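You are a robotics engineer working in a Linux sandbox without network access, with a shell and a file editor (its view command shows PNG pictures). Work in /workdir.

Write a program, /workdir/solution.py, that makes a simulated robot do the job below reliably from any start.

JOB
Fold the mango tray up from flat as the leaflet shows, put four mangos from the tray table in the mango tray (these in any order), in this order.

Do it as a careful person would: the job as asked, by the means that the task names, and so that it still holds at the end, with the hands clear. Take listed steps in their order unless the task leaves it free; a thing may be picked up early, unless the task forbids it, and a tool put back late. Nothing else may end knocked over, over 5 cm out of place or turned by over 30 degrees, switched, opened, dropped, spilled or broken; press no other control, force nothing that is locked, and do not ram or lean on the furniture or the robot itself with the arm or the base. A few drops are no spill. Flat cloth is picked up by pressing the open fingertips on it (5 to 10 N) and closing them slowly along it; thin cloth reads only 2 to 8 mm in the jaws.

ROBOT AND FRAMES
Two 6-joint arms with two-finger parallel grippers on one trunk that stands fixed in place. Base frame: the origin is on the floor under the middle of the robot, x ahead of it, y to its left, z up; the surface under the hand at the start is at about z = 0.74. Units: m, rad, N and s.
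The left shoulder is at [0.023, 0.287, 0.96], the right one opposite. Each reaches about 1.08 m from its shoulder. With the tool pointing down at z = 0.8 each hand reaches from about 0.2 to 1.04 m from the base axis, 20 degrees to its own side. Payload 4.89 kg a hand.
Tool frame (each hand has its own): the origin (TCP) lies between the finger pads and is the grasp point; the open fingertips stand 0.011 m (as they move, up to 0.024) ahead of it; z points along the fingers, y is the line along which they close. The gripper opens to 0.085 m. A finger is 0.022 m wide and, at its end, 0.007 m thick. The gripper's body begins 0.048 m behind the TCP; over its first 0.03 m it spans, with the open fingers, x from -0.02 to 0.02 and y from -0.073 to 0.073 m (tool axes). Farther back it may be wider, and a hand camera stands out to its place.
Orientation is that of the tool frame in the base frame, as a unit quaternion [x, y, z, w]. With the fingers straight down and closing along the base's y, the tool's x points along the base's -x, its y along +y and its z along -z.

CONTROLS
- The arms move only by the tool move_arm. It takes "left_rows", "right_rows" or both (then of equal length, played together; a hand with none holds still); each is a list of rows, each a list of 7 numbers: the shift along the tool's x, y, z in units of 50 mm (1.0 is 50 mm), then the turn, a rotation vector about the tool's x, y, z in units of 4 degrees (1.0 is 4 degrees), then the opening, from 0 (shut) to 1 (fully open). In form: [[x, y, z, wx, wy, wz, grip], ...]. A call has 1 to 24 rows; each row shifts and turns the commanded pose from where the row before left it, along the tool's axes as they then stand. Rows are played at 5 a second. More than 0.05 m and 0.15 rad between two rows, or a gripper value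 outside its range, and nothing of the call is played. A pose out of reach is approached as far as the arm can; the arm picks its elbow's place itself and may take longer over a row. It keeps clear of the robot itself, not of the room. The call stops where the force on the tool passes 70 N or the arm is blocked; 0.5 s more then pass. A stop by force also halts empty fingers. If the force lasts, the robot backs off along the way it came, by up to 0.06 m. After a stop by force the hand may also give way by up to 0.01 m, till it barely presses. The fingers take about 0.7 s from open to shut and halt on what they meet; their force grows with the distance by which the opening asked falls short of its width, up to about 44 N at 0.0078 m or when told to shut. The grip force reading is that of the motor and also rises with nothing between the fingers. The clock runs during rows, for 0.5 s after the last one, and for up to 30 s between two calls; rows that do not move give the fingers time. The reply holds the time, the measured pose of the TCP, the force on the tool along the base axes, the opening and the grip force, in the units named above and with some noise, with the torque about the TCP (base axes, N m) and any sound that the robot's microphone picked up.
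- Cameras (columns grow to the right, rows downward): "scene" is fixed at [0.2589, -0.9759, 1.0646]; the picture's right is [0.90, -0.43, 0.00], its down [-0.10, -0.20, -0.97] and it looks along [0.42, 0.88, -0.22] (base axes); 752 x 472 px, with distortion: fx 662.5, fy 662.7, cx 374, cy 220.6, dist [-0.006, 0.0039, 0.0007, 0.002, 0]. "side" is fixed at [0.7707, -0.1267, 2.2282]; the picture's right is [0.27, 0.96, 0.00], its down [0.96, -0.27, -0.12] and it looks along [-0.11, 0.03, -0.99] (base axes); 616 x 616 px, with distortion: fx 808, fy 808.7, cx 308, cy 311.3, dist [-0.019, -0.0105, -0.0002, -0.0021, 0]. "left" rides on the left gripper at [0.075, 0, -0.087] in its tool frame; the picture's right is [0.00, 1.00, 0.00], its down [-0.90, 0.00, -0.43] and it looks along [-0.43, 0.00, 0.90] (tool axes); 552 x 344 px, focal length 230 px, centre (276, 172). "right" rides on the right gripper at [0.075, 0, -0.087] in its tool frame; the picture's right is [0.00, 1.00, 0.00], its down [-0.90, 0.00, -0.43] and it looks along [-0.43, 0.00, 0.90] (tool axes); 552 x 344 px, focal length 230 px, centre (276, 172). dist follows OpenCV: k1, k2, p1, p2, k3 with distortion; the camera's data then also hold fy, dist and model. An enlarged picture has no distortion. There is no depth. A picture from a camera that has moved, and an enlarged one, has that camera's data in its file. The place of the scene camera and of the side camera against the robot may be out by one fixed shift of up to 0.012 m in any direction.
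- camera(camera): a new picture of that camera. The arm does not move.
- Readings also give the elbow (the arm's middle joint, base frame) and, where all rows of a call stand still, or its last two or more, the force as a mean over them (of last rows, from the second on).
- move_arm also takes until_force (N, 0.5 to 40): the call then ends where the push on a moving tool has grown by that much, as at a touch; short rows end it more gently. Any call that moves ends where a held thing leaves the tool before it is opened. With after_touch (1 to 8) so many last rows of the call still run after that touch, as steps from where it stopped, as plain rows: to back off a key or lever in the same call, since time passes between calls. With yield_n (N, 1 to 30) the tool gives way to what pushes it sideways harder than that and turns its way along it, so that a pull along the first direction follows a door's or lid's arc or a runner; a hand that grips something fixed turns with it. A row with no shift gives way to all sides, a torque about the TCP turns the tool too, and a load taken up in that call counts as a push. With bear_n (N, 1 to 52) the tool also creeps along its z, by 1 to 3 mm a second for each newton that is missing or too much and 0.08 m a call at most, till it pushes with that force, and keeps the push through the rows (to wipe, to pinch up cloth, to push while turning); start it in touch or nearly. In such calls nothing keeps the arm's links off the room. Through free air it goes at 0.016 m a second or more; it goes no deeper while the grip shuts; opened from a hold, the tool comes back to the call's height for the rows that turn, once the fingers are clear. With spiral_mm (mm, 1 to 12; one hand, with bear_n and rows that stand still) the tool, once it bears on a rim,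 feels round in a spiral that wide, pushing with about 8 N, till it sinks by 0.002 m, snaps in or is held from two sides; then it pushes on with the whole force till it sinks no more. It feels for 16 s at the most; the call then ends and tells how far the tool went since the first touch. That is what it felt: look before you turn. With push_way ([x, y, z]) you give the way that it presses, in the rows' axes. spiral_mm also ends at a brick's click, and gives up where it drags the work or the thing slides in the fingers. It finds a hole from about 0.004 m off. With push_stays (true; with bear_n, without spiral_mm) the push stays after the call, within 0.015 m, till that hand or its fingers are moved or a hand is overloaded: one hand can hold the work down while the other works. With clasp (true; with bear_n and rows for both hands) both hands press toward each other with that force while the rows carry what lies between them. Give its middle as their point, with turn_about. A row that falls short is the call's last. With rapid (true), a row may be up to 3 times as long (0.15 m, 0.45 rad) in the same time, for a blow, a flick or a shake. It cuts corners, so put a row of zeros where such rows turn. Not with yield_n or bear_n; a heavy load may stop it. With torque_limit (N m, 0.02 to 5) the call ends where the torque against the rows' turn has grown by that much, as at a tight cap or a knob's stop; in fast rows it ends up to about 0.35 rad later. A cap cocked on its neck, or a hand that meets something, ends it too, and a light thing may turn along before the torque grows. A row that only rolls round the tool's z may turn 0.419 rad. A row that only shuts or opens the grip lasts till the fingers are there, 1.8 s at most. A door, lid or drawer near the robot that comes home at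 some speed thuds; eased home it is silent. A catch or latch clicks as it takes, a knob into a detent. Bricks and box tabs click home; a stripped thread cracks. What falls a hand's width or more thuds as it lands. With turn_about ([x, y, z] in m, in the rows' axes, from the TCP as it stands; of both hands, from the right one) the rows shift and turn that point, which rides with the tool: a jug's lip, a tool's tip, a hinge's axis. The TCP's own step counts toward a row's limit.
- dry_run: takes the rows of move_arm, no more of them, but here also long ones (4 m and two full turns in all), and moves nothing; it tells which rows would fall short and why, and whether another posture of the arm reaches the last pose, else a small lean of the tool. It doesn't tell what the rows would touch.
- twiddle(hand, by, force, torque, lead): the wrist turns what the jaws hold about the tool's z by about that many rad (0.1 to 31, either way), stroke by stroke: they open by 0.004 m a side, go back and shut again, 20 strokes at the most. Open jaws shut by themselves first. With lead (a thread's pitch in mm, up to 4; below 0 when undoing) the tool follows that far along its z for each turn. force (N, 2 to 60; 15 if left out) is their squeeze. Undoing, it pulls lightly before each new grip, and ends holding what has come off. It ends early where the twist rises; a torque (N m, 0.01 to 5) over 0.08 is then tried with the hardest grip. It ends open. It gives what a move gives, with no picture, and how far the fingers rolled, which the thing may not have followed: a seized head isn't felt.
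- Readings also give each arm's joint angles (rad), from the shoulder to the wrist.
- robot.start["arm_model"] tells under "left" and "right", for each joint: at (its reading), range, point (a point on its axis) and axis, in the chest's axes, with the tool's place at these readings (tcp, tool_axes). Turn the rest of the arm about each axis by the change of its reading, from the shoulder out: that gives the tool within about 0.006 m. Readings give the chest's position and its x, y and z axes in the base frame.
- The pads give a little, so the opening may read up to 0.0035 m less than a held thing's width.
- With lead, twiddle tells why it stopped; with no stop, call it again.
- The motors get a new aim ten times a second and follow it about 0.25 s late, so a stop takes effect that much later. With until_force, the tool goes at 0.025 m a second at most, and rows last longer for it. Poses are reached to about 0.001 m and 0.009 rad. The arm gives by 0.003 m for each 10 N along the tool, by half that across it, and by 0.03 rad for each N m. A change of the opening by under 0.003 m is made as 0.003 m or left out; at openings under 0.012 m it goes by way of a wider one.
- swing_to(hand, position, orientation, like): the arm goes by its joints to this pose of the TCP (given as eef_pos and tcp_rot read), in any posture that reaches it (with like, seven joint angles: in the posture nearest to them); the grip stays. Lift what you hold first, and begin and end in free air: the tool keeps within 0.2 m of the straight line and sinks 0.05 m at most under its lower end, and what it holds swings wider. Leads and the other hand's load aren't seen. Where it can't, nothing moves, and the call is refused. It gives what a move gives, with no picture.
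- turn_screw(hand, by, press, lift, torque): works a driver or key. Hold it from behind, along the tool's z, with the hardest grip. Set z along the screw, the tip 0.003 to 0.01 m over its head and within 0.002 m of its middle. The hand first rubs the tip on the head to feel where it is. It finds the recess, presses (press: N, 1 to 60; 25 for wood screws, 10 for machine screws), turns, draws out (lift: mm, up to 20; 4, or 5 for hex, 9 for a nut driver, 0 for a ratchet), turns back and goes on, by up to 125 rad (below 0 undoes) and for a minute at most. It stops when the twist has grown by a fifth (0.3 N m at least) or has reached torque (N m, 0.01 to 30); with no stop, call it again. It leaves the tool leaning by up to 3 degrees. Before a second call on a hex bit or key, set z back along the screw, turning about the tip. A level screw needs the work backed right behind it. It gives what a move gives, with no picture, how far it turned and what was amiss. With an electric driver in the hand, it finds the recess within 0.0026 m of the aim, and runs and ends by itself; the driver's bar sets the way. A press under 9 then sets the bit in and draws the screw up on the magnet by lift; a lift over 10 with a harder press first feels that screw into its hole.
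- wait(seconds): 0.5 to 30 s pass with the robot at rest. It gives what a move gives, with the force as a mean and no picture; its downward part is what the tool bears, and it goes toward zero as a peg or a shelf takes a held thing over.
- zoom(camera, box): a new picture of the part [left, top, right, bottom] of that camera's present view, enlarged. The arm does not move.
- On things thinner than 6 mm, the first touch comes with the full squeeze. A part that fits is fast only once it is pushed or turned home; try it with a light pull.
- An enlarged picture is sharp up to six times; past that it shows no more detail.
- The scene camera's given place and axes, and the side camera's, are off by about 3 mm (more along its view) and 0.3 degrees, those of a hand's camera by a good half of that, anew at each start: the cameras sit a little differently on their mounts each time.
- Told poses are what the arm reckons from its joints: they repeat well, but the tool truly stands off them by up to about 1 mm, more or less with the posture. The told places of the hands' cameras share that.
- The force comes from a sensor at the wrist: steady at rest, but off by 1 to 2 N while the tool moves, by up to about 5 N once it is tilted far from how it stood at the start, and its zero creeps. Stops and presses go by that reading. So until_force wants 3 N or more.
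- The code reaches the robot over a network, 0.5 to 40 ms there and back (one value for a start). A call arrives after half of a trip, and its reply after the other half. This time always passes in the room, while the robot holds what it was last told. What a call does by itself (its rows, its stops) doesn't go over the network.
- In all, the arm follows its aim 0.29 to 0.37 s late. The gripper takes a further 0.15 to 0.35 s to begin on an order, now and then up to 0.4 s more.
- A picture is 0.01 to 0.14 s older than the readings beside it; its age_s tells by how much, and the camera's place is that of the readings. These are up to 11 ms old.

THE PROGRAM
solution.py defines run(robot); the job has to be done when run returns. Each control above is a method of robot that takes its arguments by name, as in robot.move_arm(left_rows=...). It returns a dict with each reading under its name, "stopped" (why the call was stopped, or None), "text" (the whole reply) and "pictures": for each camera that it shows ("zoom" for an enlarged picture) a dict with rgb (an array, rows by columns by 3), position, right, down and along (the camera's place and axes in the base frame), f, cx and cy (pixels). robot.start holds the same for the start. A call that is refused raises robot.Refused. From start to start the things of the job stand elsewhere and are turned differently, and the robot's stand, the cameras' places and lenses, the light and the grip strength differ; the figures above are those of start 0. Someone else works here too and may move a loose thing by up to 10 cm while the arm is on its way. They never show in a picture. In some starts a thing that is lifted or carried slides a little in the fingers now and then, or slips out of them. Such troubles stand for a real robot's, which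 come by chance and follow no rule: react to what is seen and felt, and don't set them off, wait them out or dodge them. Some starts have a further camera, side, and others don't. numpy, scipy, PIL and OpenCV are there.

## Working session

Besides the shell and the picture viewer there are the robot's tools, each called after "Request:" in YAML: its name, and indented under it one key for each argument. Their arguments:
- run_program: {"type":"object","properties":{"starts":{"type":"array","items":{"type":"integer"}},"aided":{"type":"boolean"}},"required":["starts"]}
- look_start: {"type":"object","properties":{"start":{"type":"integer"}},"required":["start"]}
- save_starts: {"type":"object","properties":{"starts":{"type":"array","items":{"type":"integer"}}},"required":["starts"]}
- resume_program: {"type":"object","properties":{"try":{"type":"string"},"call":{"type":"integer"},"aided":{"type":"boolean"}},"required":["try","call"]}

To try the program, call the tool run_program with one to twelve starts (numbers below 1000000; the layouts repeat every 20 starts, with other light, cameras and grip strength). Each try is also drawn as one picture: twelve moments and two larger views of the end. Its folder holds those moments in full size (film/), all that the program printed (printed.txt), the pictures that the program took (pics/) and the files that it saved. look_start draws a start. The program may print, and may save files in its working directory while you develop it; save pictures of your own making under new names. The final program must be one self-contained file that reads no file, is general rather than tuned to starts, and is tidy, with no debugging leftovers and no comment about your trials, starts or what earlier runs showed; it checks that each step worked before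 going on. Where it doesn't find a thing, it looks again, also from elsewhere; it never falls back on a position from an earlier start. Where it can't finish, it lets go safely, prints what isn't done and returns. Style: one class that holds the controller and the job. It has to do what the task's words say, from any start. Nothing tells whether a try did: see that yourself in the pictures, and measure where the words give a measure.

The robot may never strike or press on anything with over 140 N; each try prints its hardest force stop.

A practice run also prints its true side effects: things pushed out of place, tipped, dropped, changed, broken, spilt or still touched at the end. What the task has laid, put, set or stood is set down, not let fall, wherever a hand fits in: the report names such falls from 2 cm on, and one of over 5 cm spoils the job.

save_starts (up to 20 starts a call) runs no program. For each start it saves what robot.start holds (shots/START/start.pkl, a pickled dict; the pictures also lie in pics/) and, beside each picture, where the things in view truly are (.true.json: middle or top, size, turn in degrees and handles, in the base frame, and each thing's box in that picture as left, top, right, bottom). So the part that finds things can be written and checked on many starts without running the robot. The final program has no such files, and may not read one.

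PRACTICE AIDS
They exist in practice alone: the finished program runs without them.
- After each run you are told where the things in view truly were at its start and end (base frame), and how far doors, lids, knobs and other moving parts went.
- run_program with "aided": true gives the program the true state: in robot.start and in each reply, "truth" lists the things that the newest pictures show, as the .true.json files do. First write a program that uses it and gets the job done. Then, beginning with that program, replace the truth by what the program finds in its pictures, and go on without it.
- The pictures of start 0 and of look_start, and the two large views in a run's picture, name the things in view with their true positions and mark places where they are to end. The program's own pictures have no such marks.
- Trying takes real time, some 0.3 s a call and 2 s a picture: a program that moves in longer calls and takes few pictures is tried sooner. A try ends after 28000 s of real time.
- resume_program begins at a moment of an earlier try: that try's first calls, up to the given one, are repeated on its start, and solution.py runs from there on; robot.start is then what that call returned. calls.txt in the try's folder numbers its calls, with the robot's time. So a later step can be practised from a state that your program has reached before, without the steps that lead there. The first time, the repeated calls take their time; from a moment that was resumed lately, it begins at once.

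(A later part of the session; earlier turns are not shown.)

```bash
cd /workdir; sed -n 480,973p dev/job.py
```

```text
        return self.is_inside(mango["at"]) and abs(mango["heading"]) < 40

    def core(self, at, heading):
        """Points along a mango's axis; its body lies within MANGO_RADIUS of them."""
        return at + np.outer(np.linspace(-1, 1, 5), self.polar(MANGO_CORE, heading))

    # ------------------------------------------------------------------ handling mangos

    def detour(self, start, goal, height, **options):
        """A path between tray points that keeps on the robot's side of the leaflet."""
        ahead = np.array(self.polar(1, -self.yaw))
        corners = [point - ahead * max(0.0, point @ ahead - 0.07) for point in (np.asarray(start), np.asarray(goal))]
        return [self.pose(*point, height, **options)
                for point, corner in ((corners[0], start), (corners[1], goal))
                if np.linalg.norm(point - corner) > 0.03 and np.linalg.norm(np.subtract(goal, start)) > 0.15]

    def room_beside(self, mango, side):
        """How much more room than an upright open jaw needs there is on one side of a mango."""
        spots = self.core(mango["at"], mango["heading"])[1:4] + self.polar(side * 0.04, mango["heading"] + 90)
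        beyond = np.abs(spots) - (WALL_X, END_Y)
        from_walls = np.linalg.norm(np.maximum(beyond, 0), axis=1) - np.minimum(beyond.max(axis=1), 0)
        from_mangos = [np.linalg.norm(spots[:, None] - self.core(other["at"], other["heading"]), axis=2).min()
                       for other in self.mangos() if np.linalg.norm(other["at"] - mango["at"]) > 0.02]
        return min(from_walls.min() - 0.035, min(from_mangos, default=1) - MANGO_RADIUS - 0.015)

    def ease_wall_off(self, hand, mango, side):
        """Reach over a mango with shut fingers and push the tray's wall a finger's breadth away from it."""
        near, far = (mango["at"] + self.polar(side * reach, mango["heading"] + 90) for reach in (0.0, 0.045))
        over, low, pushed = (self.pose(*at, z, -side * SLANT, 0.0, mango["heading"])
                             for at, z in ((near, 0.12), (near, 0.062), (far, 0.062)))
        self.move({hand: [over]}, rest=4)
        self.move({hand: [low]}, guard=6)
        self.attempt({hand: [pushed]}, guard=12)
        self.move({hand: [low, over]})

    def surround(self, hand, mango):
        """Lower the open jaws round a mango, leaning away from whatever crowds it on one side."""
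        room = {side: self.room_beside(mango, side) for side in HAND}
        tight = min(room, key=room.get)
        lean = -tight * SLANT if room[tight] < 0 < room[-tight] else 0.0
        if lean and not self.is_inside(mango["at"]):
            self.ease_wall_off(hand, mango, tight)
        gap, depth, guard = (0.068, 0.008, 10) if room[tight] < 0 else (0.08, 0.012, 6)
        position, tool, _ = self.pose(*mango["at"], MANGO_Z, lean, HELD_WIDTH, mango["heading"])
        clear, above, around = ((position + tool[:, 2] * ahead, tool, gap / FULL_GAP)
                                for ahead in (-0.09, -0.035, depth))
        if lean:
            self.move({hand: [clear]}, rest=4)
        self.move({hand: [above]}, guard=8 if room[tight] < 0 else None)
        if self.attempt({hand: [around]}, guard=guard) and self.tips(hand)[2] > MANGO_Z + 0.002:
            raise RuntimeError("a finger met something on its way round a mango")

    def pick(self, mango):
        """Grip a mango across its middle and lift it. Returns the hand and its heading."""
        hand = HAND[1 if mango["at"] @ self.polar(1, 90 - self.yaw) > 0 else -1]
        for _ in range(4):
            over = self.pose(*mango["at"], 0.15, gap=FULL_GAP, roll=mango["heading"])
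            self.travel({hand: self.detour(self.tips(hand)[:2], mango["at"], 0.25, gap=FULL_GAP) + [over]})
            self.look(hand)
            loose = [other for other in self.mangos() if not self.is_packed(other)]
            nearest = min(loose, key=lambda other: np.linalg.norm(other["at"] - mango["at"]), default=None)
            if nearest is None or np.linalg.norm(nearest["at"] - mango["at"]) > 0.16:
                raise RuntimeError("a mango is not where it was")
            settled = np.linalg.norm(nearest["at"] - mango["at"]) < 0.02 and nearest["seen"] > 0.75
            mango = nearest
            if settled:
                break
        else:
            raise RuntimeError("a mango cannot be seen whole")
        self.surround(hand, mango)
        for gap in (LOOSE_GAP, HOLD_GAP):
            self.grip(hand, gap)
        self.carrier = hand
        if not self.holds(hand):
            self.carrier = None
            self.grip(hand, FULL_GAP)
            raise RuntimeError("the jaws closed on nothing")
        self.move({hand: [self.shifted(hand, Z * 0.01), self.shifted(hand, Z * (CARRY - self.tips(hand)[2]))]}, step=0.03)
        return hand, mango["heading"]

    def holds(self, hand):
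        return hand == self.carrier and self.readings[f"{hand}_gripper_force"] > 3

    def carry(self, hand, at, **options):
        grip, gap = self.aim[hand][2], self.gap(hand)
        path = self.detour(self.tips(hand)[:2], at, CARRY, gap=gap, roll=options.get("roll", 0))
        path.append(self.pose(*at, CARRY, gap=gap, **options))
        self.travel({hand: [(position, tool, grip) for position, tool, _ in path]})
        if not self.holds(hand):
            raise RuntimeError("a mango slipped out of the jaws")

    def set_down(self, hand, at, floor, lean=0.0, roll=0.0):
        """Lower the held mango till it bears on the floor, and let go."""
        grip, gap = self.aim[hand][2], self.gap(hand)
        x, y = at[0], at[1] - 0.008 * np.sin(np.radians(lean))
        above, below = (self.pose(x, y, floor + z, lean, gap, roll)[:2] + (grip,) for z in (0.085, 0.008))
        self.move({hand: [above]})
        self.attempt({hand: [below]}, guard=5)
        if self.holds(hand) and self.tips(hand)[2] > floor + 0.034:
            self.move({hand: [self.shifted(hand, Z * (CARRY - self.tips(hand)[2]))]})
            raise RuntimeError("a mango met something on its way down")
        self.release(hand)

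    def release(self, hand):
        """Open a little and draw the fingers out along their length."""
        self.grip(hand, LOOSE_GAP)
        self.carrier = None
        position, tool, grip = self.aim[hand]
        self.attempt({hand: [(position - tool[:, 2] * back, tool, grip) for back in (0.015, 0.03, 0.05, 0.11)]})

    def clearance(self, at, heading):
        """Room between a mango and all that the card and the fingers still have to sweep."""
        boxes = [(WALL_X + WALL_HEIGHT + 0.003, 0.219), (0.18, 0.03)]
        core = self.core(at, heading)
        if not self.is_rolled(1 if at[1] > 0 else -1):
            boxes += [(WALL_X, FLAP_TIP + 0.005), (0.016, FLAP_TIP + 0.032)]
        return min(np.linalg.norm(np.maximum(np.abs(core) - box, 0), axis=1).min() for box in boxes) - MANGO_RADIUS

    def free_spot(self, mango):
        """The nearest place for a mango where there is bare table all round."""
        steps = np.arange(-0.22, 0.221, 0.01)
        shifts = sorted(((x, y) for x in steps for y in steps), key=lambda shift: np.hypot(*shift))
        ring = np.array([self.polar(radius, angle) for radius in (0.03, 0.06) for angle in range(0, 360, 30)])
        for at in mango["at"] + np.array(shifts):
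            if self.clearance(at, mango["heading"]) < 0.025:
                continue
            spots = (self.core(at, mango["heading"])[:, None] + ring).reshape(-1, 2)
            points = self.origin + spots @ self.axes[:, :2].T
            bare = np.any([self.card_at(view, points) < -0.5 for view in self.views], axis=0)
            own = np.linalg.norm(spots[:, None] - self.core(mango["at"], mango["heading"]), axis=2).min(axis=1) < 0.045
            if np.mean(bare | own) > 0.93:
                return at
        raise RuntimeError("there is no free place for a mango that lies in the way")

    def make_room(self):
        """Set aside every mango that lies in the way of the folding."""
        for _ in range(2 * MANGOS):
            blockers = [mango for mango in self.mangos() if self.clearance(mango["at"], mango["heading"]) < 0.002]
            if not blockers:
                return
            spot = self.free_spot(blockers[0])
            hand, heading = self.pick(blockers[0])
            self.carry(hand, spot, roll=heading)
            self.set_down(hand, spot, 0.0, roll=heading)
            self.survey()
        raise RuntimeError("a mango stays in the way")

    def gaps(self, packed):
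        """The free stretches along the tray as rows of (low y, high y), from right to left."""
        cores = [self.core(mango["at"], mango["heading"])[:, 1] for mango in packed]
        spans = sorted((core.min() - MANGO_RADIUS, core.max() + MANGO_RADIUS) for core in cores)
        return np.reshape([-INSIDE_Y, *np.ravel(spans), INSIDE_Y], (-1, 2))

    @staticmethod
    def next_slot(gaps, end):
        """Where the next mango goes, as (y, lean): the ends first, leaning clear of the wall."""
        for near in (end, -end):
            if np.ptp(gaps[-1 if near > 0 else 0]) > SLOT:
                return near * (INSIDE_Y - 0.044), -near * SLANT
        low, high = max(gaps, key=np.ptp)
        if high - low > 0.115:
            return (high - 0.038 if end > 0 else low + 0.038), -end * 10.0
        return (low + high) / 2, 0.0

    def stand_aside(self, end):
        self.travel({HAND[end]: [(self.origin + np.array([-0.06, end * 0.33, 0.32]), DOWN, 0.0)]})

    def part_mangos(self, gaps):
        """Put the shut fingers between the packed mangos and roll these toward the ends."""
        index = 1 + np.argmax(np.ptp(gaps[1:-1], axis=1))
        middle = gaps[index].mean()
        end = max(HAND, key=lambda end: self.slack(HAND[end], self.pose(0.0, middle, 0.03)))
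        hand = HAND[end]
        self.stand_aside(-end)
        self.travel({hand: [self.pose(0.0, middle, CARRY)]})
        self.confirm_tray()
        self.move({hand: [self.pose(0.0, middle, 0.07)]})
        self.move({hand: [self.pose(0.0, middle, 0.022)]}, guard=8)
        for near, count in ((-1, index), (1, len(gaps) - 1 - index)):
            reach = INSIDE_Y - 2 * MANGO_RADIUS * count - FINGER_THICK - 0.001
            self.attempt({hand: [self.pose(0.0, near * reach, 0.022)]}, guard=8)
        self.move({hand: [self.pose(0.0, middle, z) for z in (0.03, CARRY)]}, step=0.02)

    def find_loose_mango(self):
        x, y = self.origin[:2]
        for place in (None, (x - 0.2, y, 0.35), (x + 0.1, y, 0.42), (x - 0.04, y, 0.5)):
            if place:
                self.overview(*place)
            loose = [mango for mango in self.mangos() if not self.is_packed(mango)]
            if loose:
                return loose
        raise RuntimeError("no further mango is to be seen")

    def pack_one(self, packed):
        filled = sum(np.sign(mango["at"][1]) for mango in packed)
        mango = min(self.find_loose_mango(),
                    key=lambda mango: np.linalg.norm(mango["at"]) + 0.1 * filled * np.sign(mango["at"][1]))
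        end = 1 if mango["at"] @ self.polar(1, 90 - self.yaw) > 0 else -1
        y, lean = self.next_slot(self.gaps(packed), end)
        self.stand_aside(-end)
        hand, _ = self.pick(mango)
        for _ in range(3):
            self.carry(hand, (0.0, y), lean=lean)
            origin, yaw = self.origin, self.yaw
            self.look()
            if not (self.fit_tray() or self.search_tray(0.15, 48)):
                self.origin, self.yaw = origin, yaw
                raise RuntimeError("the tray is not where it was")
            if np.linalg.norm(self.origin - origin) < 0.01:
                break
        self.set_down(hand, (0.0, y), CARD, lean)

    def put_back(self):
        """Set down on the table whatever mango is still held."""
        for end, hand in HAND.items():
            if self.holds(hand):
                self.move({hand: [self.shifted(hand, Z * (CARRY - self.tips(hand)[2]))]})
                self.carry(hand, (0.0, end * 0.26))
                self.look()
                spot = self.free_spot({"at": np.array([0.0, end * 0.26]), "heading": 0.0})
                self.carry(hand, spot)
                self.set_down(hand, spot, 0.0)

    def recover(self, task, trouble):
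        print(f"{task}: {trouble}.")
        for _ in range(TRIES):
            try:
                return self.put_back()
            except RuntimeError as error:
                print(f"Putting a mango back: {error}.")
        for hand in filter(self.holds, HAND.values()):
            self.attempt({hand: [self.shifted(hand, Z * (0.008 - self.tips(hand)[2]))]}, guard=5)
            self.release(hand)

    def pack(self):
        for _ in range(MANGOS + 2 * TRIES):
            self.survey(spread=0.125)
            inside = [mango for mango in self.mangos() if self.is_inside(mango["at"])]
            if len(inside) >= MANGOS:
                return
            packed = list(filter(self.is_packed, inside))
            try:
                gaps = self.gaps(packed)
                if np.ptp(gaps, axis=1).max() < SLOT:
                    self.part_mangos(gaps)
                else:
                    self.pack_one(packed)
            except RuntimeError as trouble:
                self.recover("Packing a mango", trouble)
            self.withdraw()
        raise RuntimeError("not all four mangos are in the tray")

    # ------------------------------------------------------------------ folding

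    def hold_floor(self, holder, spot, lean, force, worker, above, edge=False):
        """Bring both hands over the tray and pin its floor with one of them.

        The other waits at the tray point "above" (x, y, roll), or with edge stands there on the table.
        """
        x, y, roll = above
        self.travel({holder: [self.pose(*spot, HOVER, lean)], worker: [self.pose(x, y, HOVER, roll=roll)]})
        self.confirm_tray()
        if any(mango["seen"] > 0.75 and self.clearance(mango["at"], mango["heading"]) < -0.004
               for mango in self.mangos()):
            raise RuntimeError("a mango lies in the way")
        if not self.table_felt:
            self.feel_table(worker, x, y)
        paths = {holder: [self.pose(*spot, CARD + 0.006, lean)]}
        if edge:
            paths[worker] = [self.pose(x, y, 0.003, roll=roll)]
        self.move(paths, guard=8, rest=1)
        self.holder = holder
        self.tare(holder, worker)
        paths = {holder: [self.shifted(holder, -Z * (0.006 + 0.7 * force[2] / STIFFNESS))]}
        wanted = {holder: force}
        if edge:
            paths[worker], wanted[worker] = [self.shifted(worker, -Z * 0.004)], (None, None, 2.5)
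        self.move(paths, step=0.004)
        self.press(wanted, rounds=3)
        if self.force(holder)[2] < 0.6 * force[2]:
            raise RuntimeError("the floor is not held")

    def hold_lightly(self, end):
        self.hold_floor(HAND[-end], (0.0, -end * 0.045), -end * 10, (None, None, 25), HAND[end], (0.0, end * 0.2, 0))

    def feel_table(self, hand, x, y):
        self.move({hand: [self.pose(x, y, 0.025)]}, guard=8)
        if not self.attempt({hand: [self.pose(x, y, -0.02)]}, step=0.003, guard=3):
            raise RuntimeError("the table was not felt")
        height = self.tips(hand)[2]
        if abs(height) > 0.002:
            self.origin = self.origin + Z * height
        self.table_felt = True
        if abs(height) > 0.002:
            raise RuntimeError("the table's height had to be corrected")

    def lift_edge(self, hand, outward, edge, length, push, angle):
        """Push a fingertip against a panel's edge and carry the edge up on an arc about its crease."""
        start = self.tips(hand) @ outward
        self.move({hand: [self.shifted(hand, outward * (edge + FINGER_HALF - 0.003 - start))]}, step=0.003)
        goal = np.where(outward != 0, outward * push, np.nan)
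        goal[2] = 2.5
        self.press({hand: goal})
        offset = self.tips(hand) @ outward - FINGER_HALF - edge
        if offset < -0.008 or self.force(hand) @ outward < 0.6 * push:
            raise RuntimeError("the finger missed the card's edge")
        self.origin = self.origin + self.axes @ outward * offset
        radius = length - (self.measured(hand)[0] - self.aim[hand][0]) @ self.axes @ outward
        arc = [self.polar(radius, part) for part in np.arange(4, angle + 1, 4)]
        release = [self.polar(length + extra, angle) for extra in (0.006, 0.025)]
        arc, release = ([self.shifted(hand, outward * (out - radius) + Z * up) for out, up in points]
                        for points in (arc, release))
        self.move({hand: arc + release})

    def raise_wall(self, side, stage):
        """Lift a long wall, then fold it nearly flat onto the floor so that it springs back upright."""
        edge = WALL_X + WALL_HEIGHT
        end = max(HAND, key=lambda end: self.slack(HAND[end], self.pose(side * edge, 0, 0)))
        worker, holder = HAND[end], HAND[-end]
        self.hold_floor(holder, (-side * 0.035, -end * 0.025), -end * 30, (-side * 8, None, 38),
                        worker, (side * (edge + 0.019), -end * 0.015, 0), edge=stage == 0)
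        if stage == 0:
            self.lift_edge(worker, X * side, edge, WALL_HEIGHT, 22, 76)

        def finger(x, z):
            return self.pose(side * x, end * 0.06, z)

        def pusher(angle):
            out, up = self.polar(0.057, angle)
            return finger(WALL_X + FINGER_HALF + out, CARD / 2 + up)

        self.move({worker: [finger(0.158, 0.07), finger(0.158, 0.014)]})
        self.move({worker: [finger(0.138, 0.026), finger(0.11, 0.05), *map(pusher, range(80, 171, 10))]}, step=0.012)
        for angle in range(174, 187, 4):
            x, _, z = self.tips(worker)
            if np.degrees(np.arctan2(z - CARD, side * x - FINGER_HALF - WALL_X)) > 161.5 \
                    or np.linalg.norm(self.force(worker)) > 36:
                break
            self.move({worker: [pusher(angle)]})
        if np.linalg.norm(self.force(worker)) < 4:
            raise RuntimeError("the wall was not under the finger")
        self.move({worker: [*map(pusher, range(160, 69, -15)), finger(0.125, 0.06)]})

    def fold_ears(self, end, _stage):
        """Sweep both ears of an end round to the long walls, so that they spring back square."""
        worker = HAND[end]

        def finger(side, angle, z=0.033):
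            (out, inward), (back, aside) = self.polar(0.05, angle), self.polar(0.0125, angle - 90)
            return self.pose(side * (WALL_X - inward - aside), end * (EAR_Y + out + back), z)

        self.hold_lightly(end)
        for side in (-1, 1):
            self.move({worker: [finger(side, -70, HOVER), finger(side, -70, 0.07), finger(side, -70)]})
            sweep = [*range(-55, 171, 15), 178, 178, *range(160, 59, -20)]
            self.move({worker: [finger(side, angle) for angle in sweep] + [finger(side, 60, HOVER)]})
        if end == 1:
            self.square_walls(worker, end)

    def square_walls(self, hand, end):
        """Nudge the long walls upright, so that the ears' tops pass under the end walls."""
        for side in (1, -1):
            outside, beside, against = (self.pose(side * (x + FINGER_HALF), end * 0.09, z)
                                        for x, z in ((0.105, HOVER), (0.1, 0.055), (0.0745, 0.055)))
            self.move({hand: [outside, beside]})
            self.move({hand: [against, against, beside]}, step=0.007)
            self.move({hand: [outside]})

    def fork(self, end, y, z, lean, gap, tilt):
        """The pose that puts the inner fingertip at a place by an end wall."""
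        out, up = self.polar(gap / 2, -lean)
        return self.pose(-0.02 if gap else 0.0, end * (y + out), z + up, end * lean, gap, tilt=tilt)

    def fold_end(self, end, stage):
        """Raise an end flap, roll its inner wall over the ears and press the tabs home."""
        worker, holder = HAND[end], HAND[-end]
        self.end_in_work = end
        if min(self.shape["wall", side] for side in HAND) < 79:
            self.hold_lightly(end)
            self.square_walls(worker, end)
            self.withdraw()
            self.survey()
        self.hold_floor(holder, (0.0, -end * 0.045), -end * 10, (None, -end * 4, 36), worker,
                        (0.0, end * (FLAP_TIP + 0.018), -end * 90 if stage == 0 else 0), edge=stage == 0)
        if stage == 0:
            self.lift_edge(worker, Y * end, FLAP_TIP, END_PANELS[2][0] + 0.002, 15, 64)
        if not self.is_rolled(end):
            self.clicks[end] = 0
            self.move({worker: [self.fork(end, 0.303, z, 0, 0, 0) for z in (0.085, 0.008)]})
            self.move({worker: [self.fork(end, *point) for point in RAISE_PATH + ROLL_PATH[:1]]}, step=0.012)
            self.lower_fork(worker, [self.fork(end, *point) for pair in zip(ROLL_PATH, ROLL_PATH[1:])
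                                     for point in np.linspace(*pair, 4)[1:]])
        else:
            y, z, *stance = ROLL_PATH[-1]
            self.move({worker: [self.fork(end, y, 0.11, *stance)]})
            self.move({worker: [self.fork(end, y, z, *stance)]}, guard=10)
        self.lift(holder, HOVER)
        try:
            self.lock_end(worker, end)
        except RuntimeError:
            self.attempt({holder: [self.pose(0.0, -end * 0.045, CARD, -end * 10)]}, guard=8)
            raise

    def lower_fork(self, hand, path):
        """Run down a path with the card sliding through the jaws, which the robot may take for a loss."""
        for _ in range(TRIES):
            stopped = self.attempt({hand: path}, step=0.014)
            if not stopped:
                return
            if "left the tool" not in stopped:
                break
            nearest = np.argmin([np.linalg.norm(pose[0] - self.measured(hand)[0]) for pose in path])
            path = path[min(nearest + 1, len(path) - 1):]
        raise RuntimeError(stopped)

    def lock_end(self, hand, end):
        """Pinch the end wall shut, which walks the tabs to their slots, and press its top with the palm."""
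        loose = self.aim[hand] = (*self.measured(hand), self.aim[hand][2])
        for force in (28, 34, 38, 42, 42, 46, 46, 46):
            self.grip(hand, 0.0)
            if self.gap(hand) < 2.4 * CARD:
                raise RuntimeError("the end wall is not between the jaws")
            if self.gap(hand) > 0.0125:
                self.attempt({hand: [loose]}, rest=2)
                continue
            self.bear_down(hand, force)
            self.grip(hand, 0.013)
            self.bear_down(hand, force)
            if self.clicks[end] >= 2:
                self.origin = self.origin + self.axes @ Y * (self.tips(hand)[1] - end * END_MIDDLE)
                self.attempt({hand: [loose]}, rest=2)
                return
        self.attempt({hand: [loose]}, rest=2)
        raise RuntimeError("the tabs did not click home")

    def bear_down(self, hand, force):
        step = 0.0005
        for _ in range(8):
            self.attempt({hand: [self.shifted(hand, -Z * step)]})
            missing = force - self.force(hand)[2]
            if missing < 3:
                return
            step = min(0.005, missing / STIFFNESS)

    def achieve(self, name, step, which, stages):
        """Repeat a folding step till the pictures show its last stage, after a clean run or twice in a row."""
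        stage, last = 0, len(stages) - 1
        for _ in range(TRIES):
            try:
                self.make_room()
                step(which, stage)
                self.shape.update(stages[-1])
                trouble = None
            except RuntimeError as error:
                trouble = error
                self.recover(f"Folding the {name}", trouble)
            self.withdraw()
            before, stage = stage, self.survey(stages)
            if stage == last and (not trouble or before == last):
                return
        raise RuntimeError(f"the {name} could not be folded")

    def fold(self):
        for side, name in ((1, "back wall"), (-1, "front wall")):
            self.achieve(name, self.raise_wall, side,
                         [{("wall", side): wall, ("ear", side, 1): ear, ("ear", side, -1): ear}
                          for wall, ear in ((0, 0), (20, 0), (36, 0), (52, 0), (68, 0), (85, -38))])
        for end in (-1, 1):
            self.achieve(f"{HAND[end]} ears", self.fold_ears, end,
                         [{("ear", 1, end): back, ("ear", -1, end): front}
                          for back, front in ((-38, -38), (-38, 86), (86, -38), (0, 86), (86, 0), (86, 86))])
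        for end in HAND:
            self.achieve(f"{HAND[end]} end wall", self.fold_end, end,
                         [{("end", end): angles, ("wall", 1): 88, ("wall", -1): 88}
                          for angles in ((0, 0, 0), (0, 0, 28), (20, 0, 28), (45, 0, 28), (47, 0, 50), (47, 10, 68),
                                         (47, 35, 68), (90, 90, 90))])

    def run(self):
        undone = "the tray is not folded and the mangos are not packed"
        try:
            self.views = [self.view(self.robot.start["pictures"][hand]) for hand in HAND.values()]
            self.search_tray(0.3, 48)
            self.survey()
            self.fold()
            undone = "the mangos are not all packed"
            self.pack()
            print("The tray is folded and holds four mangos.")
        except RuntimeError as trouble:
            self.recover(f"Giving up, {undone}", trouble)
        self.withdraw()


def run(robot):
    MangoTrayJob(robot).run()
```

```bash
cd /workdir; grep -n -E "^(fold_end|lock_end|!!|SURVEY|END)" runs/048_start25/log.txt | cut -c1-230; cat runs/048_start25/printed.txt
```

```text
5:SURVEY #3 t2 stage 0 walls 0,0 o[705.  71.]/25.8 fw=0 lbe=0 lfe=0 liw=0 low=0 lwt=0 m[ -99 -376   25]@-1 m[ 20 378  25]@-54 m[-289 -294   25]@-40 m[239 341  25]@-41 rfe=0 riw=0 row=0 rwt=0 tray[ 0 -2  1] yaw0.2 tilt0
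42:SURVEY #26 t43 stage 5 walls 86,0 o[705.  71.]/26.1 bw=84 lbe=-37 lfe=0 liw=-0 low=0 lwt=-0 m[ 23 378  25]@-54 m[-101 -376   25]@-1 m[-290 -293   25]@-40 m[241 340  25]@-41 rfe=0 riw=-0 row=0 rwt=-0 tray[-1 -2  1] yaw-0.1 tilt0
83:SURVEY #48 t80 stage 5 walls 88,84 o[707.  70.]/26.1 bw=84 fw=85 lbe=-37 lfe=-38 liw=-0 low=0 lwt=-0 m[ 21 379  25]@-54 m[-102 -375   25]@-1 m[-291 -292   25]@-40 m[240 341  25]@-41 rfe=-38 row=0 rwt=-0 tray[-2 -1  1] yaw-0.1 t
119:SURVEY #66 t115 stage 5 walls 86,84 o[707.  71.]/26.3 fw=83 lbe=-37 lfe=-38 liw=-0 low=0 lwt=-0 m[ 22 379  25]@-54 m[-103 -375   25]@-1 m[-293 -291   25]@-40 m[241 340  25]@-41 rbe=86 rfe=86 row=0 rwt=0 tray[-1 -1  2] yaw-0.3 
163:SURVEY #91 t160 stage 5 walls 88,86 o[708.  71.]/26.2 fw=86 lbe=84 lfe=85 liw=-0 low=0 lwt=-0 m[ 20 378  25]@-54 m[-104 -375   25]@-1 m[-294 -292   25]@-40 m[239 340  25]@-41 rbe=86 rfe=86 row=0 rwt=0 tray[-1 -1  1] yaw-0.2 ti
166:fold_end #91 t160 1 0
190:lock_end #110 t199 left 1
248:SURVEY #152 t250 stage 7 walls 88,88 o[714.  59.]/26.3 bw=88 fw=88 lbe=90 lfe=90 liw=90 low=90 lwt=90 m[ 21 392  25]@-54 m[-105 -361   25]@-1 m[-294 -278   25]@-40 m[239 353  25]@-41 rbe=86 rfe=85 row=-0 tray[0 1 2] yaw-0.3 ti
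251:fold_end #152 t250 -1 0
272:lock_end #168 t286 right -1
315:!! lock_end: the tabs did not click home
333:SURVEY #218 t359 stage 6 walls 88,88 o[711.  60.]/26.0 lbe=90 lfe=90 liw=90 low=90 lwt=90 m[ 22 390  25]@-54 m[-101 -364   25]@-1 m[-291 -281   25]@-40 m[240 352  25]@-41 rbe=86 rfe=86 riw=77 row=52 rwt=39 tray[-1 -1  1] yaw-0
336:fold_end #218 t359 -1 6
352:lock_end #230 t383 right -1
397:!! lock_end: the tabs did not click home
415:SURVEY #282 t456 stage 6 walls 88,88 o[710.  61.]/25.2 lbe=90 lfe=90 liw=90 low=90 lwt=89 m[ -95 -367   25]@-0 m[ 16 389  25]@-53 m[-286 -287   25]@-39 m[235 354  25]@-40 rbe=86 rfe=86 riw=76 row=52 rwt=40 tray[-2 -1  1] yaw0.
418:fold_end #282 t456 -1 6
434:lock_end #294 t480 right -1
478:!! lock_end: the tabs did not click home
496:SURVEY #345 t550 stage 6 walls 88,88 o[712.  63.]/24.4 lbe=90 lfe=90 liw=90 low=90 lwt=89 m[  9 388  25]@-52 m[ -92 -369   25]@1 m[-284 -291   25]@-38 m[228 357  25]@-39 rbe=86 rfe=86 riw=76 row=52 rwt=40 tray[-2 -1  1] yaw0.6
499:fold_end #345 t550 -1 6
515:lock_end #357 t574 right -1
558:!! lock_end: the tabs did not click home
576:SURVEY #407 t646 stage 6 walls 88,88 o[712.  65.]/23.5 lbe=90 lfe=90 liw=91 low=90 lwt=89 m[  1 386  25]@-51 m[ -88 -372   25]@2 m[-281 -298   25]@-37 m[221 358  25]@-38 rbe=87 rfe=87 riw=76 row=52 rwt=40 tray[-2 -1  1] yaw0.5
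579:fold_end #407 t646 -1 6
595:lock_end #419 t670 right -1
646:SURVEY #461 t726 stage 7 walls 88,88 o[711.  73.]/23.3 lbe=90 lfe=90 liw=91 low=90 lwt=89 m[ -3 378  25]@-51 m[ -89 -380   25]@2 m[-282 -307   25]@-37 m[217 351  25]@-38 rbe=90 rfe=90 riw=100 row=90 rwt=80 tray[-2  1  1] yaw-0
cut 0.072
Folding the right end wall: the tabs did not click home.
Folding the right end wall: the tabs did not click home.
Folding the right end wall: the tabs did not click home.
Folding the right end wall: the tabs did not click home.
The tray is folded and holds four mangos.
```

```bash
cd /workdir; sed -n 166,333p runs/048_start25/log.txt | cut -c1-200
```

```text
fold_end #91 t160 1 0
hold_floor #91 t160 right (0.0, -0.045) -10 (None, -4, 36) left (0.0, 0.3085, -90)
  #92 t164 move_ n9 L[  2 308  95] F[0 1 0] g0.0/20 R[  0 -45  94] F[0 0 1] g0.0/15 
  look #94 ()
  fit True misfit 0.010 origin [709.   72.3 740. ] yaw 26.1
  confirm bw=85 fw=86 lbe=84 lfe=85 liw=-0 low=0 lwt=-0 m[ 18 378  25]@-54 m[-105 -375   25]@-1 m[-295 -293   25]@-40 m[237 340  25]@-41 rbe=86 rfe=86 row=0 tray[-3 -1  1] yaw-0.1 tilt0
  #95 t169 move_ n3 L[ -1 309   3] F[0 0 0] g0.0/20 R[ -1 -45   9] F[0 0 0] g0.0/15 
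  #96 t171 move_ n4 L[ -1 309   0] F[0 0 2] g0.0/21 R[ -1 -45   3] F[-5  0 18] g0.0/15 
  #97 t172 move_ n2 l[ -1 309   0] F[0 0 1] g0.0/20 R[ -1 -45   3] F[-10  -3  29] g0.0/16 
  #98 t173 move_ n1 l[ -1 309   0] F[0 0 1] g0.0/20 R[ -1 -45   3] F[-12  -3  33] g0.0/15 
  #99 t174 move_ n1 l[ -1 309   0] F[0 0 1] g0.0/20 R[ -1 -45   3] F[-12  -3  35] g0.0/16 
lift_edge #99 t174 left [0. 1. 0.] 0.2905 0.069 15 64
  #100 t175 move_ n4 L[ -1 300   0] F[-1  7  2] g0.0/16 r[ -1 -45   3] F[-12  -3  35] g0.0/16 
  #101 t176 move_ n1 L[ -1 300   0] F[-2 12  2] g0.0/16 r[ -1 -45   3] F[-12  -4  34] g0.0/16 
  #102 t177 move_ n1 L[ -1 299   0] F[ 1 13  2] g0.0/16 r[  1 -46   3] F[-8 -5 34] g0.0/16 
  #103 t178 move_ n1 L[ -1 299   0] F[ 0 13  2] g0.0/16 r[  1 -46   3] F[-8 -5 34] g0.0/16 
  #104 t179 move_ n1 L[ -1 299   0] F[-2 16  5] g0.0/16 r[  1 -46   3] F[-8 -5 34] g0.0/16 
  #105 t180 move_ n1 L[ -1 299   0] F[-1 16  2] g0.0/16 r[  1 -46   3] F[-8 -5 34] g0.0/16 
  #106 t185 move_ n18 L[ -1 273  83] F[0 0 0] g0.0/20 r[  1 -44   3] F[-7 -5 34] g0.0/17 
  #107 t188 move_ n13 L[ -1 304   8] F[0 0 1] g0.0/20 r[  1 -44   3] F[-8 -5 34] g0.0/16 
  #108 t192 move_ n14 L[-20 233  71] F[0 3 0] g72.4/0 r[  2 -44   3] F[-6 -6 32] g0.0/16 
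lower_fork #108 t192 left
  #109 t198 move_ n24 L[-20 135  20] F[ 1 -2  4] g32.8/2 r[  2 -44   3] F[-5 -6 32] g0.0/16 
  #110 t199 move_ n3 l[-19 135  18] F[1 0 2] g32.8/2 R[  2 -45  95] F[0 0 1] g0.0/15 
lock_end #110 t199 left 1
  #111 t203 move_ n3 L[-21 134  19] F[1 0 0] g9.2/25 r[  2 -45  95] F[ 1 -1  0] g0.0/15 
  #112 t204 move_ n1 L[-21 134  18] F[1 0 1] g9.2/25 r[  2 -44  95] F[ 1 -1  1] g0.0/15 
  #113 t204 move_ n1 L[-20 134  18] F[-2  1 14] g9.2/25 r[  1 -44  96] F[ 1 -1  0] g0.0/15 
  #114 t205 move_ n1 L[-21 134  18] F[-5  3 27] g9.2/24 r[  1 -44  96] F[ 1 -1  0] g0.0/14 
  #115 t207 move_ n3 L[-21 134  18] F[1 0 1] g14.0/2 r[  2 -45  95] F[1 0 0] g0.0/15 
  #116 t208 move_ n1 L[-20 134  13] F[-1  2 14] g14.0/2 r[  1 -44  96] F[0 0 0] g0.0/15 
  #117 t209 move_ n1 L[-19 134  11] F[-2  2 22] g14.4/3 r[  1 -44  96] F[1 0 0] g0.0/15 
  #118 t210 move_ n1 L[-18 134  11] F[-4  3 28] g14.4/3 r[  1 -44  96] F[1 0 0] g0.0/15 
  #119 t212 move_ n3 L[-18 135  10] F[-3  5 25] g13.2/19 r[  1 -44  96] F[1 0 0] g0.0/15 
  #120 t213 move_ n3 L[-20 135  19] F[1 0 0] g32.4/0 r[  2 -44  95] F[0 0 0] g0.0/15 
  #121 t215 move_ n3 L[-20 135  18] F[1 0 1] g9.2/24 r[  2 -45  95] F[0 0 0] g0.0/15 
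  #122 t216 move_ n1 L[-20 135  18] F[1 0 1] g9.2/24 r[  2 -45  95] F[0 0 0] g0.0/14 
  #123 t217 move_ n1 L[-20 135  16] F[-2  1 10] g9.2/24 r[  2 -44  96] F[0 0 0] g0.0/15 
  #124 t218 move_ n1 L[-20 135  16] F[-4  3 22] g9.2/24 r[  1 -44  96] F[0 0 0] g0.0/15 
  #125 t218 move_ n1 L[-20 135  16] F[-6  5 34] g9.2/24 r[  1 -44  96] F[0 0 0] g0.0/15 
  #126 t219 move_ n1 L[-20 135  16] F[-6  5 36] g9.2/24 r[  1 -44  96] F[0 0 0] g0.0/15 
  #127 t222 move_ n3 L[-21 135  15] F[1 0 1] g14.0/1 r[  2 -45  95] F[0 1 0] g0.0/15 
  #128 t223 move_ n1 L[-19 135  11] F[-3  3 27] g14.4/3 r[  1 -44  96] F[1 0 0] g0.0/15 
  #129 t224 move_ n1 L[-17 135  10] F[-1  0  4] g14.0/2 r[  2 -45  95] F[0 1 0] g0.0/14 STOP stopped in row 1 (left hand): the held thing left the tool; the commanded pose is now the 
  #130 t225 move_ n1 L[-17 134  10] F[-4  3 16] g14.0/2 r[  2 -44  96] F[0 0 0] g0.0/15 
  #131 t226 move_ n1 L[-16 134   9] F[-5  4 26] g14.0/2 r[  1 -44  96] F[0 0 0] g0.0/15 
  #132 t227 move_ n1 L[-15 134   9] F[-7  5 35] g14.0/3 r[  1 -44  96] F[0 1 0] g0.0/15 
  #133 t228 move_ n1 L[-15 134   9] F[-7  7 38] g14.4/3 r[  1 -44  96] F[0 1 0] g0.0/15 
  #134 t229 move_ n3 L[-15 134   9] F[-8  6 39] g13.6/26 r[  1 -44  96] F[0 0 0] g0.0/15 
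  #135 t230 move_ n3 L[-19 134  18] F[ 1 -1  1] g32.8/2 r[  2 -44  95] F[1 0 0] g0.0/15 
  #136 t233 move_ n3 L[-20 134  17] F[1 0 1] g9.2/17 r[  2 -45  95] F[0 0 0] g0.0/15 
  #137 t233 move_ n1 L[-20 134  17] F[1 0 1] g9.2/16 r[  2 -45  95] F[1 0 0] g0.0/15 
  #138 t234 move_ n1 L[-20 134  16] F[ 0  3 13] g9.2/16 r[  2 -44  95] F[1 0 0] g0.0/15 
  #139 t235 move_ n1 L[-20 134  16] F[-2  4 26] g9.2/17 r[  1 -44  96] F[0 0 0] g0.0/14 
  #140 t236 move_ n1 L[-19 134  13] F[-2  3 30] g9.2/18 r[  1 -44  96] F[0 0 0] g0.0/15 
  #141 t237 move_ n1 L[-19 134  12] F[-5  4 37] g9.2/17 r[  1 -44  96] F[0 0 0] g0.0/16 
  #142 t238 move_ n1 L[-19 134  11] F[-6  4 40] g9.2/17 r[  1 -44  96] F[1 0 0] g0.0/15  heard: click, click
  #143 t240 move_ n3 L[-17 134  11] F[1 0 3] g13.6/0 r[  2 -44  95] F[1 0 0] g0.0/15 
  #144 t241 move_ n1 L[-16 133   9] F[ 2  1 35] g13.6/0 r[  1 -44  96] F[1 0 0] g0.0/15 
  #145 t242 move_ n1 L[-15 132   8] F[-1  2 40] g13.6/0 r[  1 -44  96] F[1 0 0] g0.0/15 
  #146 t243 move_ n3 L[-20 146  18] F[ 1 -1  1] g32.4/0 r[  2 -33  95] F[1 1 0] g0.0/15 
withdraw #146 t243
  #147 t245 move_ n3 L[-19 146  19] F[1 0 1] g45.6/0 r[  2 -33  95] F[0 1 0] g0.0/15 
  #148 t246 move_ n4 L[-18 146 149] F[1 0 1] g45.6/0 r[  2 -32  95] F[0 0 0] g0.0/15 
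  #149 t248 move_ n3 l[-18 146 149] F[1 0 0] g45.6/0 R[  1 -33 149] F[0 0 0] g0.0/15 
  #150 t250 move_ n6 L[ 55 197 295] F[-1  0  0] g0.0/21 R[-124 -162  296] F[1 1 0] g0.0/15 
  look #152 ()
  fit False misfit 0.325 origin [714.5  58.8 740. ] yaw 26.0
  fit False misfit 0.326 origin [714.6  59.8 740. ] yaw 26.0
  fit False misfit 0.325 origin [714.7  58.9 740. ] yaw 26.0
  fit False misfit 0.325 origin [714.7  58.9 740. ] yaw 26.0
  fit False misfit 0.321 origin [715.4  57.7 740. ] yaw 26.0
  fit False misfit 0.322 origin [715.6  57.6 740. ] yaw 26.0
  fit False misfit 0.352 origin [734.   19.9 740. ] yaw 26.4
  fit False misfit 0.352 origin [734.3  19.9 740. ] yaw 26.4
  fit False misfit 0.269 origin [714.7  57.6 740. ] yaw 26.1
  fit False misfit 0.268 origin [714.8  58.6 740. ] yaw 26.1
  fit False misfit 0.292 origin [731.2  25.5 740. ] yaw 26.6
  fit False misfit 0.289 origin [731.5  25.5 740. ] yaw 26.6
  fit False misfit 0.260 origin [729.7  28.1 740. ] yaw 26.9
  fit False misfit 0.252 origin [730.6  27.3 740. ] yaw 26.7
  fit True misfit 0.093 origin [713.9  59.2 740. ] yaw 26.3
SURVEY #152 t250 stage 7 walls 88,88 o[714.  59.]/26.3 bw=88 fw=88 lbe=90 lfe=90 liw=90 low=90 lwt=90 m[ 21 392  25]@-54 m[-105 -361   25]@-1 m[-294 -278   25]@-40 m[239 353  25]@-41 rbe=86 rfe=85 row
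   mangos [ 22 391]@-64 s0.80 c116 [-288 -280]@-46 s1.00 c116 [-101 -362]@-5 s0.98 c38 [239 351]@-34 s0.96 c130
make_room #152 t250
fold_end #152 t250 -1 0
hold_floor #152 t250 left (0.0, 0.045) 10 (None, 4, 36) right (0.0, -0.3085, 90)
  #153 t255 move_ n16 L[ 0 45 95] F[-1  0 -1] g0.0/21 R[  -1 -310   96] F[0 0 2] g0.0/15 
  look #155 ()
  fit True misfit 0.012 origin [712.8  58.5 740. ] yaw 26.5
  confirm bw=88 fw=88 lbe=90 lfe=90 liw=90 low=90 lwt=90 m[ 23 392  25]@-54 m[-104 -361   25]@-1 m[-294 -277   25]@-40 m[242 353  25]@-41 riw=0 row=-0 rwt=0 tray[1 1 2] yaw-0.5 tilt0
  #156 t260 move_ n3 L[ 0 45  9] F[-1  0  0] g0.0/21 R[   0 -308    2] F[0 0 0] g0.0/15 
  #157 t262 move_ n4 L[ 0 45  3] F[-3  4 18] g0.0/21 R[   1 -308    0] F[0 0 4] g0.0/15 
  #158 t263 move_ n2 L[ 0 45  2] F[-6  6 29] g0.0/16 r[   1 -308    0] F[0 0 3] g0.0/15 
  #159 t263 move_ n1 L[ 0 45  2] F[-6  7 34] g0.0/16 r[   0 -308    0] F[ 1 -1  4] g0.0/15 
  #160 t264 move_ n1 L[ 0 45  2] F[-8  4 35] g0.0/16 r[   0 -308    0] F[1 0 3] g0.0/15 
lift_edge #160 t264 right [-0. -1. -0.] 0.2905 0.069 15 64
  #161 t266 move_ n4 l[ 0 45  2] F[-9  4 36] g0.0/16 R[  -1 -301    0] F[ 0 -9  2] g0.0/16 
  #162 t267 move_ n1 l[ 0 45  2] F[-8  4 36] g0.0/16 R[  -1 -301    1] F[  2 -13   2] g0.0/16 
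  #163 t268 move_ n1 l[ 0 45  2] F[-8  5 36] g0.0/16 R[  -1 -301    1] F[ -1 -14   2] g0.0/17 
  #164 t273 move_ n18 l[ 0 45  2] F[-8  4 36] g0.0/16 R[   0 -273   83] F[0 0 0] g0.0/14 
  #165 t276 move_ n13 l[ 0 45  2] F[-8  4 36] g0.0/16 R[   1 -302    8] F[ 0 -1  0] g0.0/15 
  #166 t280 move_ n14 l[ 0 45  2] F[-7  5 35] g0.0/16 R[ -20 -233   71] F[ 0 -2  0] g72.0/0 
lower_fork #166 t280 right
  #167 t285 move_ n24 l[ 1 44  2] F[-7  4 35] g0.0/16 R[ -20 -133   21] F[0 0 5] g33.2/1 
  #168 t286 move_ n3 L[ 0 45 94] F[0 0 0] g0.0/21 r[ -19 -134   20] F[0 0 3] g33.2/2 
lock_end #168 t286 right -1
  #169 t288 move_ n3 l[ 1 45 94] F[ 0  0 -1] g0.0/21 R[ -20 -134   19] F[ 0 -2  5] g13.6/23 
  #170 t291 move_ n3 l[ 1 45 94] F[ 0  0 -1] g0.0/21 R[ -20 -134   21] F[ 0 -1  1] g32.8/1 
  #171 t294 move_ n3 l[ 1 45 94] F[ 0  0 -1] g0.0/21 R[ -20 -134   20] F[ 0 -1  0] g9.2/19 
  #172 t295 move_ n1 l[ 1 45 94] F[ 0  0 -1] g0.0/21 R[ -20 -134   20] F[ 1 -2  2] g9.2/19 
  #173 t296 move_ n1 l[ 0 45 95] F[ 0  0 -1] g0.0/21 R[ -20 -134   20] F[-4 -1 14] g9.2/19 
  #174 t297 move_ n1 l[ 0 45 95] F[ 0  0 -1] g0.0/21 R[ -20 -134   20] F[-6 -2 23] g9.2/19 
  #175 t298 move_ n1 l[ 0 45 95] F[ 1  0 -1] g0.0/21 R[ -20 -134   19] F[-7 -1 29] g9.2/19 
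  #176 t299 move_ n1 l[ 0 45 95] F[ 0  0 -1] g0.0/21 R[ -20 -134   18] F[-5  0 29] g9.2/19 
  #177 t300 move_ n1 l[ 0 45 95] F[ 0  0 -1] g0.0/22 R[ -20 -134   16] F[-4 -2 30] g9.2/19 
  #178 t301 move_ n1 l[ 0 45 95] F[ 0  0 -1] g0.0/21 R[ -19 -133   14] F[-4 -2 29] g9.2/19 
  #179 t302 move_ n1 l[ 0 45 95] F[ 0  1 -1] g0.0/20 R[ -19 -134   13] F[-4 -2 29] g9.2/19 
  #180 t304 move_ n3 l[ 0 45 94] F[ 0  0 -1] g0.0/21 R[ -19 -133   13] F[ 0 -1  1] g13.6/0 
  #181 t305 move_ n1 l[ 0 45 95] F[ 0  1 -1] g0.0/21 R[ -19 -133    6] F[-2 -2 17] g14.0/2 
  #182 t306 move_ n1 l[ 0 45 95] F[ 0  1 -1] g0.0/21 R[ -19 -134    5] F[-2 -1 25] g13.6/1 
  #183 t307 move_ n1 l[ 0 45 95] F[ 0  1 -1] g0.0/21 R[ -19 -134    5] F[-5 -1 30] g13.6/1 
  #184 t308 move_ n1 l[ 0 45 95] F[ 1  0 -1] g0.0/21 R[ -19 -134    5] F[-6 -1 36] g14.0/2 
  #185 t310 move_ n3 l[ 0 45 95] F[ 1  0 -1] g0.0/21 R[ -18 -135    5] F[-3 -3 32] g11.2/22 
  #186 t311 move_ n1 l[ 0 45 95] F[ 1  0 -1] g0.0/21 R[ -18 -135    5] F[-6 -4 30] g10.8/21 
  #187 t312 move_ n1 l[ 0 45 95] F[0 1 0] g0.0/21 R[ -18 -135    5] F[-8 -4 45] g9.6/19 
  #188 t314 move_ n3 l[ 0 45 95] F[ 1  0 -1] g0.0/21 R[ -18 -135    6] F[0 0 4] g13.2/0 
  #189 t315 move_ n1 l[ 0 45 95] F[1 1 0] g0.0/21 R[ -17 -135    5] F[-7 -3 42] g14.4/3 
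  #190 t316 move_ n3 l[ 0 45 95] F[0 0 0] g0.0/21 R[ -17 -135    5] F[-4 -2 45] g12.0/25 
  #191 t317 move_ n1 l[ 0 45 95] F[1 1 0] g0.0/21 R[ -17 -135    5] F[-4 -4 42] g11.6/23 
  #192 t320 move_ n3 l[ 0 45 95] F[1 1 0] g0.0/21 R[ -17 -136    6] F[0 0 2] g12.8/0 
  #193 t321 move_ n1 l[ 0 45 95] F[ 0  1 -1] g0.0/21 R[ -17 -135    4] F[-3 -4 42] g14.0/2 
  #194 t322 move_ n3 l[ 0 45 95] F[ 1  1 -1] g0.0/21 R[ -17 -136    5] F[-3 -7 39] g11.2/26 
  #195 t323 move_ n1 l[ 0 45 95] F[0 1 0] g0.0/21 R[ -16 -136    5] F[-5 -6 49] g10.8/24 
  #196 t326 move_ n3 l[ 0 45 95] F[ 0  1 -1] g0.0/21 R[ -16 -137    6] F[0 0 3] g13.6/1 
  #197 t328 move_ n1 l[ 0 45 95] F[ 0  1 -1] g0.0/21 R[ -16 -135    4] F[-2 -6 44] g14.4/2 
  #198 t330 move_ n3 l[ 0 45 95] F[ 0  1 -1] g0.0/21 R[ -16 -136    5] F[-2 -6 42] g11.6/25 
  #199 t331 move_ n1 l[ 0 45 95] F[ 0  1 -1] g0.0/20 R[ -16 -136    5] F[-5 -5 45] g11.2/24 
  #200 t334 move_ n3 l[ 1 45 94] F[ 0  1 -1] g0.0/21 R[ -15 -137    6] F[0 0 3] g13.6/1 
  #201 t335 move_ n1 l[ 0 45 95] F[ 0  1 -1] g0.0/21 R[ -15 -135    4] F[-1 -4 45] g14.8/2 
  #202 t336 move_ n3 l[ 0 45 95] F[0 1 0] g0.0/21 R[ -15 -136    5] F[-1 -6 48] g12.0/25 
  #203 t337 move_ n1 l[ 0 45 95] F[ 0  1 -1] g0.0/20 R[ -15 -136    5] F[-5 -6 45] g12.0/24 
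  #204 t340 move_ n3 l[ 1 45 95] F[ 0  0 -1] g0.0/21 R[ -14 -137    6] F[0 0 2] g13.6/0 
  #205 t341 move_ n1 l[ 0 45 95] F[0 0 0] g0.0/21 R[ -14 -135    4] F[ 5 -4 45] g14.4/1 
  #206 t342 move_ n3 l[ 0 45 95] F[0 0 0] g0.0/21 R[ -14 -135    5] F[ 1 -4 46] g11.2/26 
  #207 t343 move_ n1 l[ 0 45 95] F[0 0 0] g0.0/21 R[ -14 -135    5] F[-4 -5 50] g11.2/26 
  #208 t346 move_ n3 l[ 0 45 95] F[0 0 0] g0.0/20 R[ -13 -136    6] F[-1  0  2] g13.6/0 
  #209 t347 move_ n1 l[ 0 45 95] F[ 0  0 -1] g0.0/22 R[ -13 -135    4] F[ 4 -4 47] g14.0/2 
  #210 t348 move_ n3 l[ 0 45 94] F[1 0 0] g0.0/21 R[ -21 -133   20] F[ 0 -2  0] g32.4/0 
!! lock_end: the tabs did not click home
    bw=88 fw=88 liw=90 low=90 lwt=90 m[ 23 392  25]@-54 m[-104 -361   25]@-1 m[-294 -277   25]@-40 m[242 352  25]@-41 rbe=90 rfe=90 riw=108 row=89 rwt=52 tray[-3  2  6] yaw-0.5 tilt2
  #212 t352 move_ n2 L[ 0 45  3] F[0 1 2] g0.0/21 r[ -21 -133   20] F[ 0 -2 -1] g32.4/1 
put_back #212 t352
withdraw #212 t352
  #213 t354 move_ n3 l[ 0 45  3] F[1 0 2] g0.0/21 R[ -21 -133   22] F[ 1 -1  2] g45.6/0 
  #214 t356 move_ n4 l[ 0 45  3] F[0 1 3] g0.0/21 R[ -22 -132  150] F[ 0 -1 -1] g45.6/0 
  #215 t357 move_ n4 L[ -1  46 150] F[0 0 0] g0.0/21 r[ -21 -132  150] F[ 0 -1  1] g45.6/0 
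  #216 t359 move_ n6 L[ 53 197 296] F[0 0 0] g0.0/21 R[-126 -160  297] F[ 1 -1 -1] g0.0/20 
  look #218 ()
  fit False misfit 0.241 origin [712.3  58.8 740. ] yaw 26.9
  fit False misfit 0.259 origin [712.  59. 740.] yaw 26.9
  fit False misfit 0.269 origin [712.   59.6 740. ] yaw 26.8
  fit False misfit 0.244 origin [711.4  59.4 740. ] yaw 26.2
  fit False misfit 0.225 origin [711.3  60.3 740. ] yaw 26.2
  fit True misfit 0.184 origin [710.5  60.6 740. ] yaw 26.2
  fit True misfit 0.089 origin [710.7  60.2 740. ] yaw 26.0
  fit False misfit 0.235 origin [713.1  55.  740. ] yaw 26.2
SURVEY #218 t359 stage 6 walls 88,88 o[711.  60.]/26.0 lbe=90 lfe=90 liw=90 low=90 lwt=90 m[ 22 390  25]@-54 m[-101 -364   25]@-1 m[-291 -281   25]@-40 m[240 352  25]@-41 rbe=86 rfe=86 riw=77 row=52 r
```

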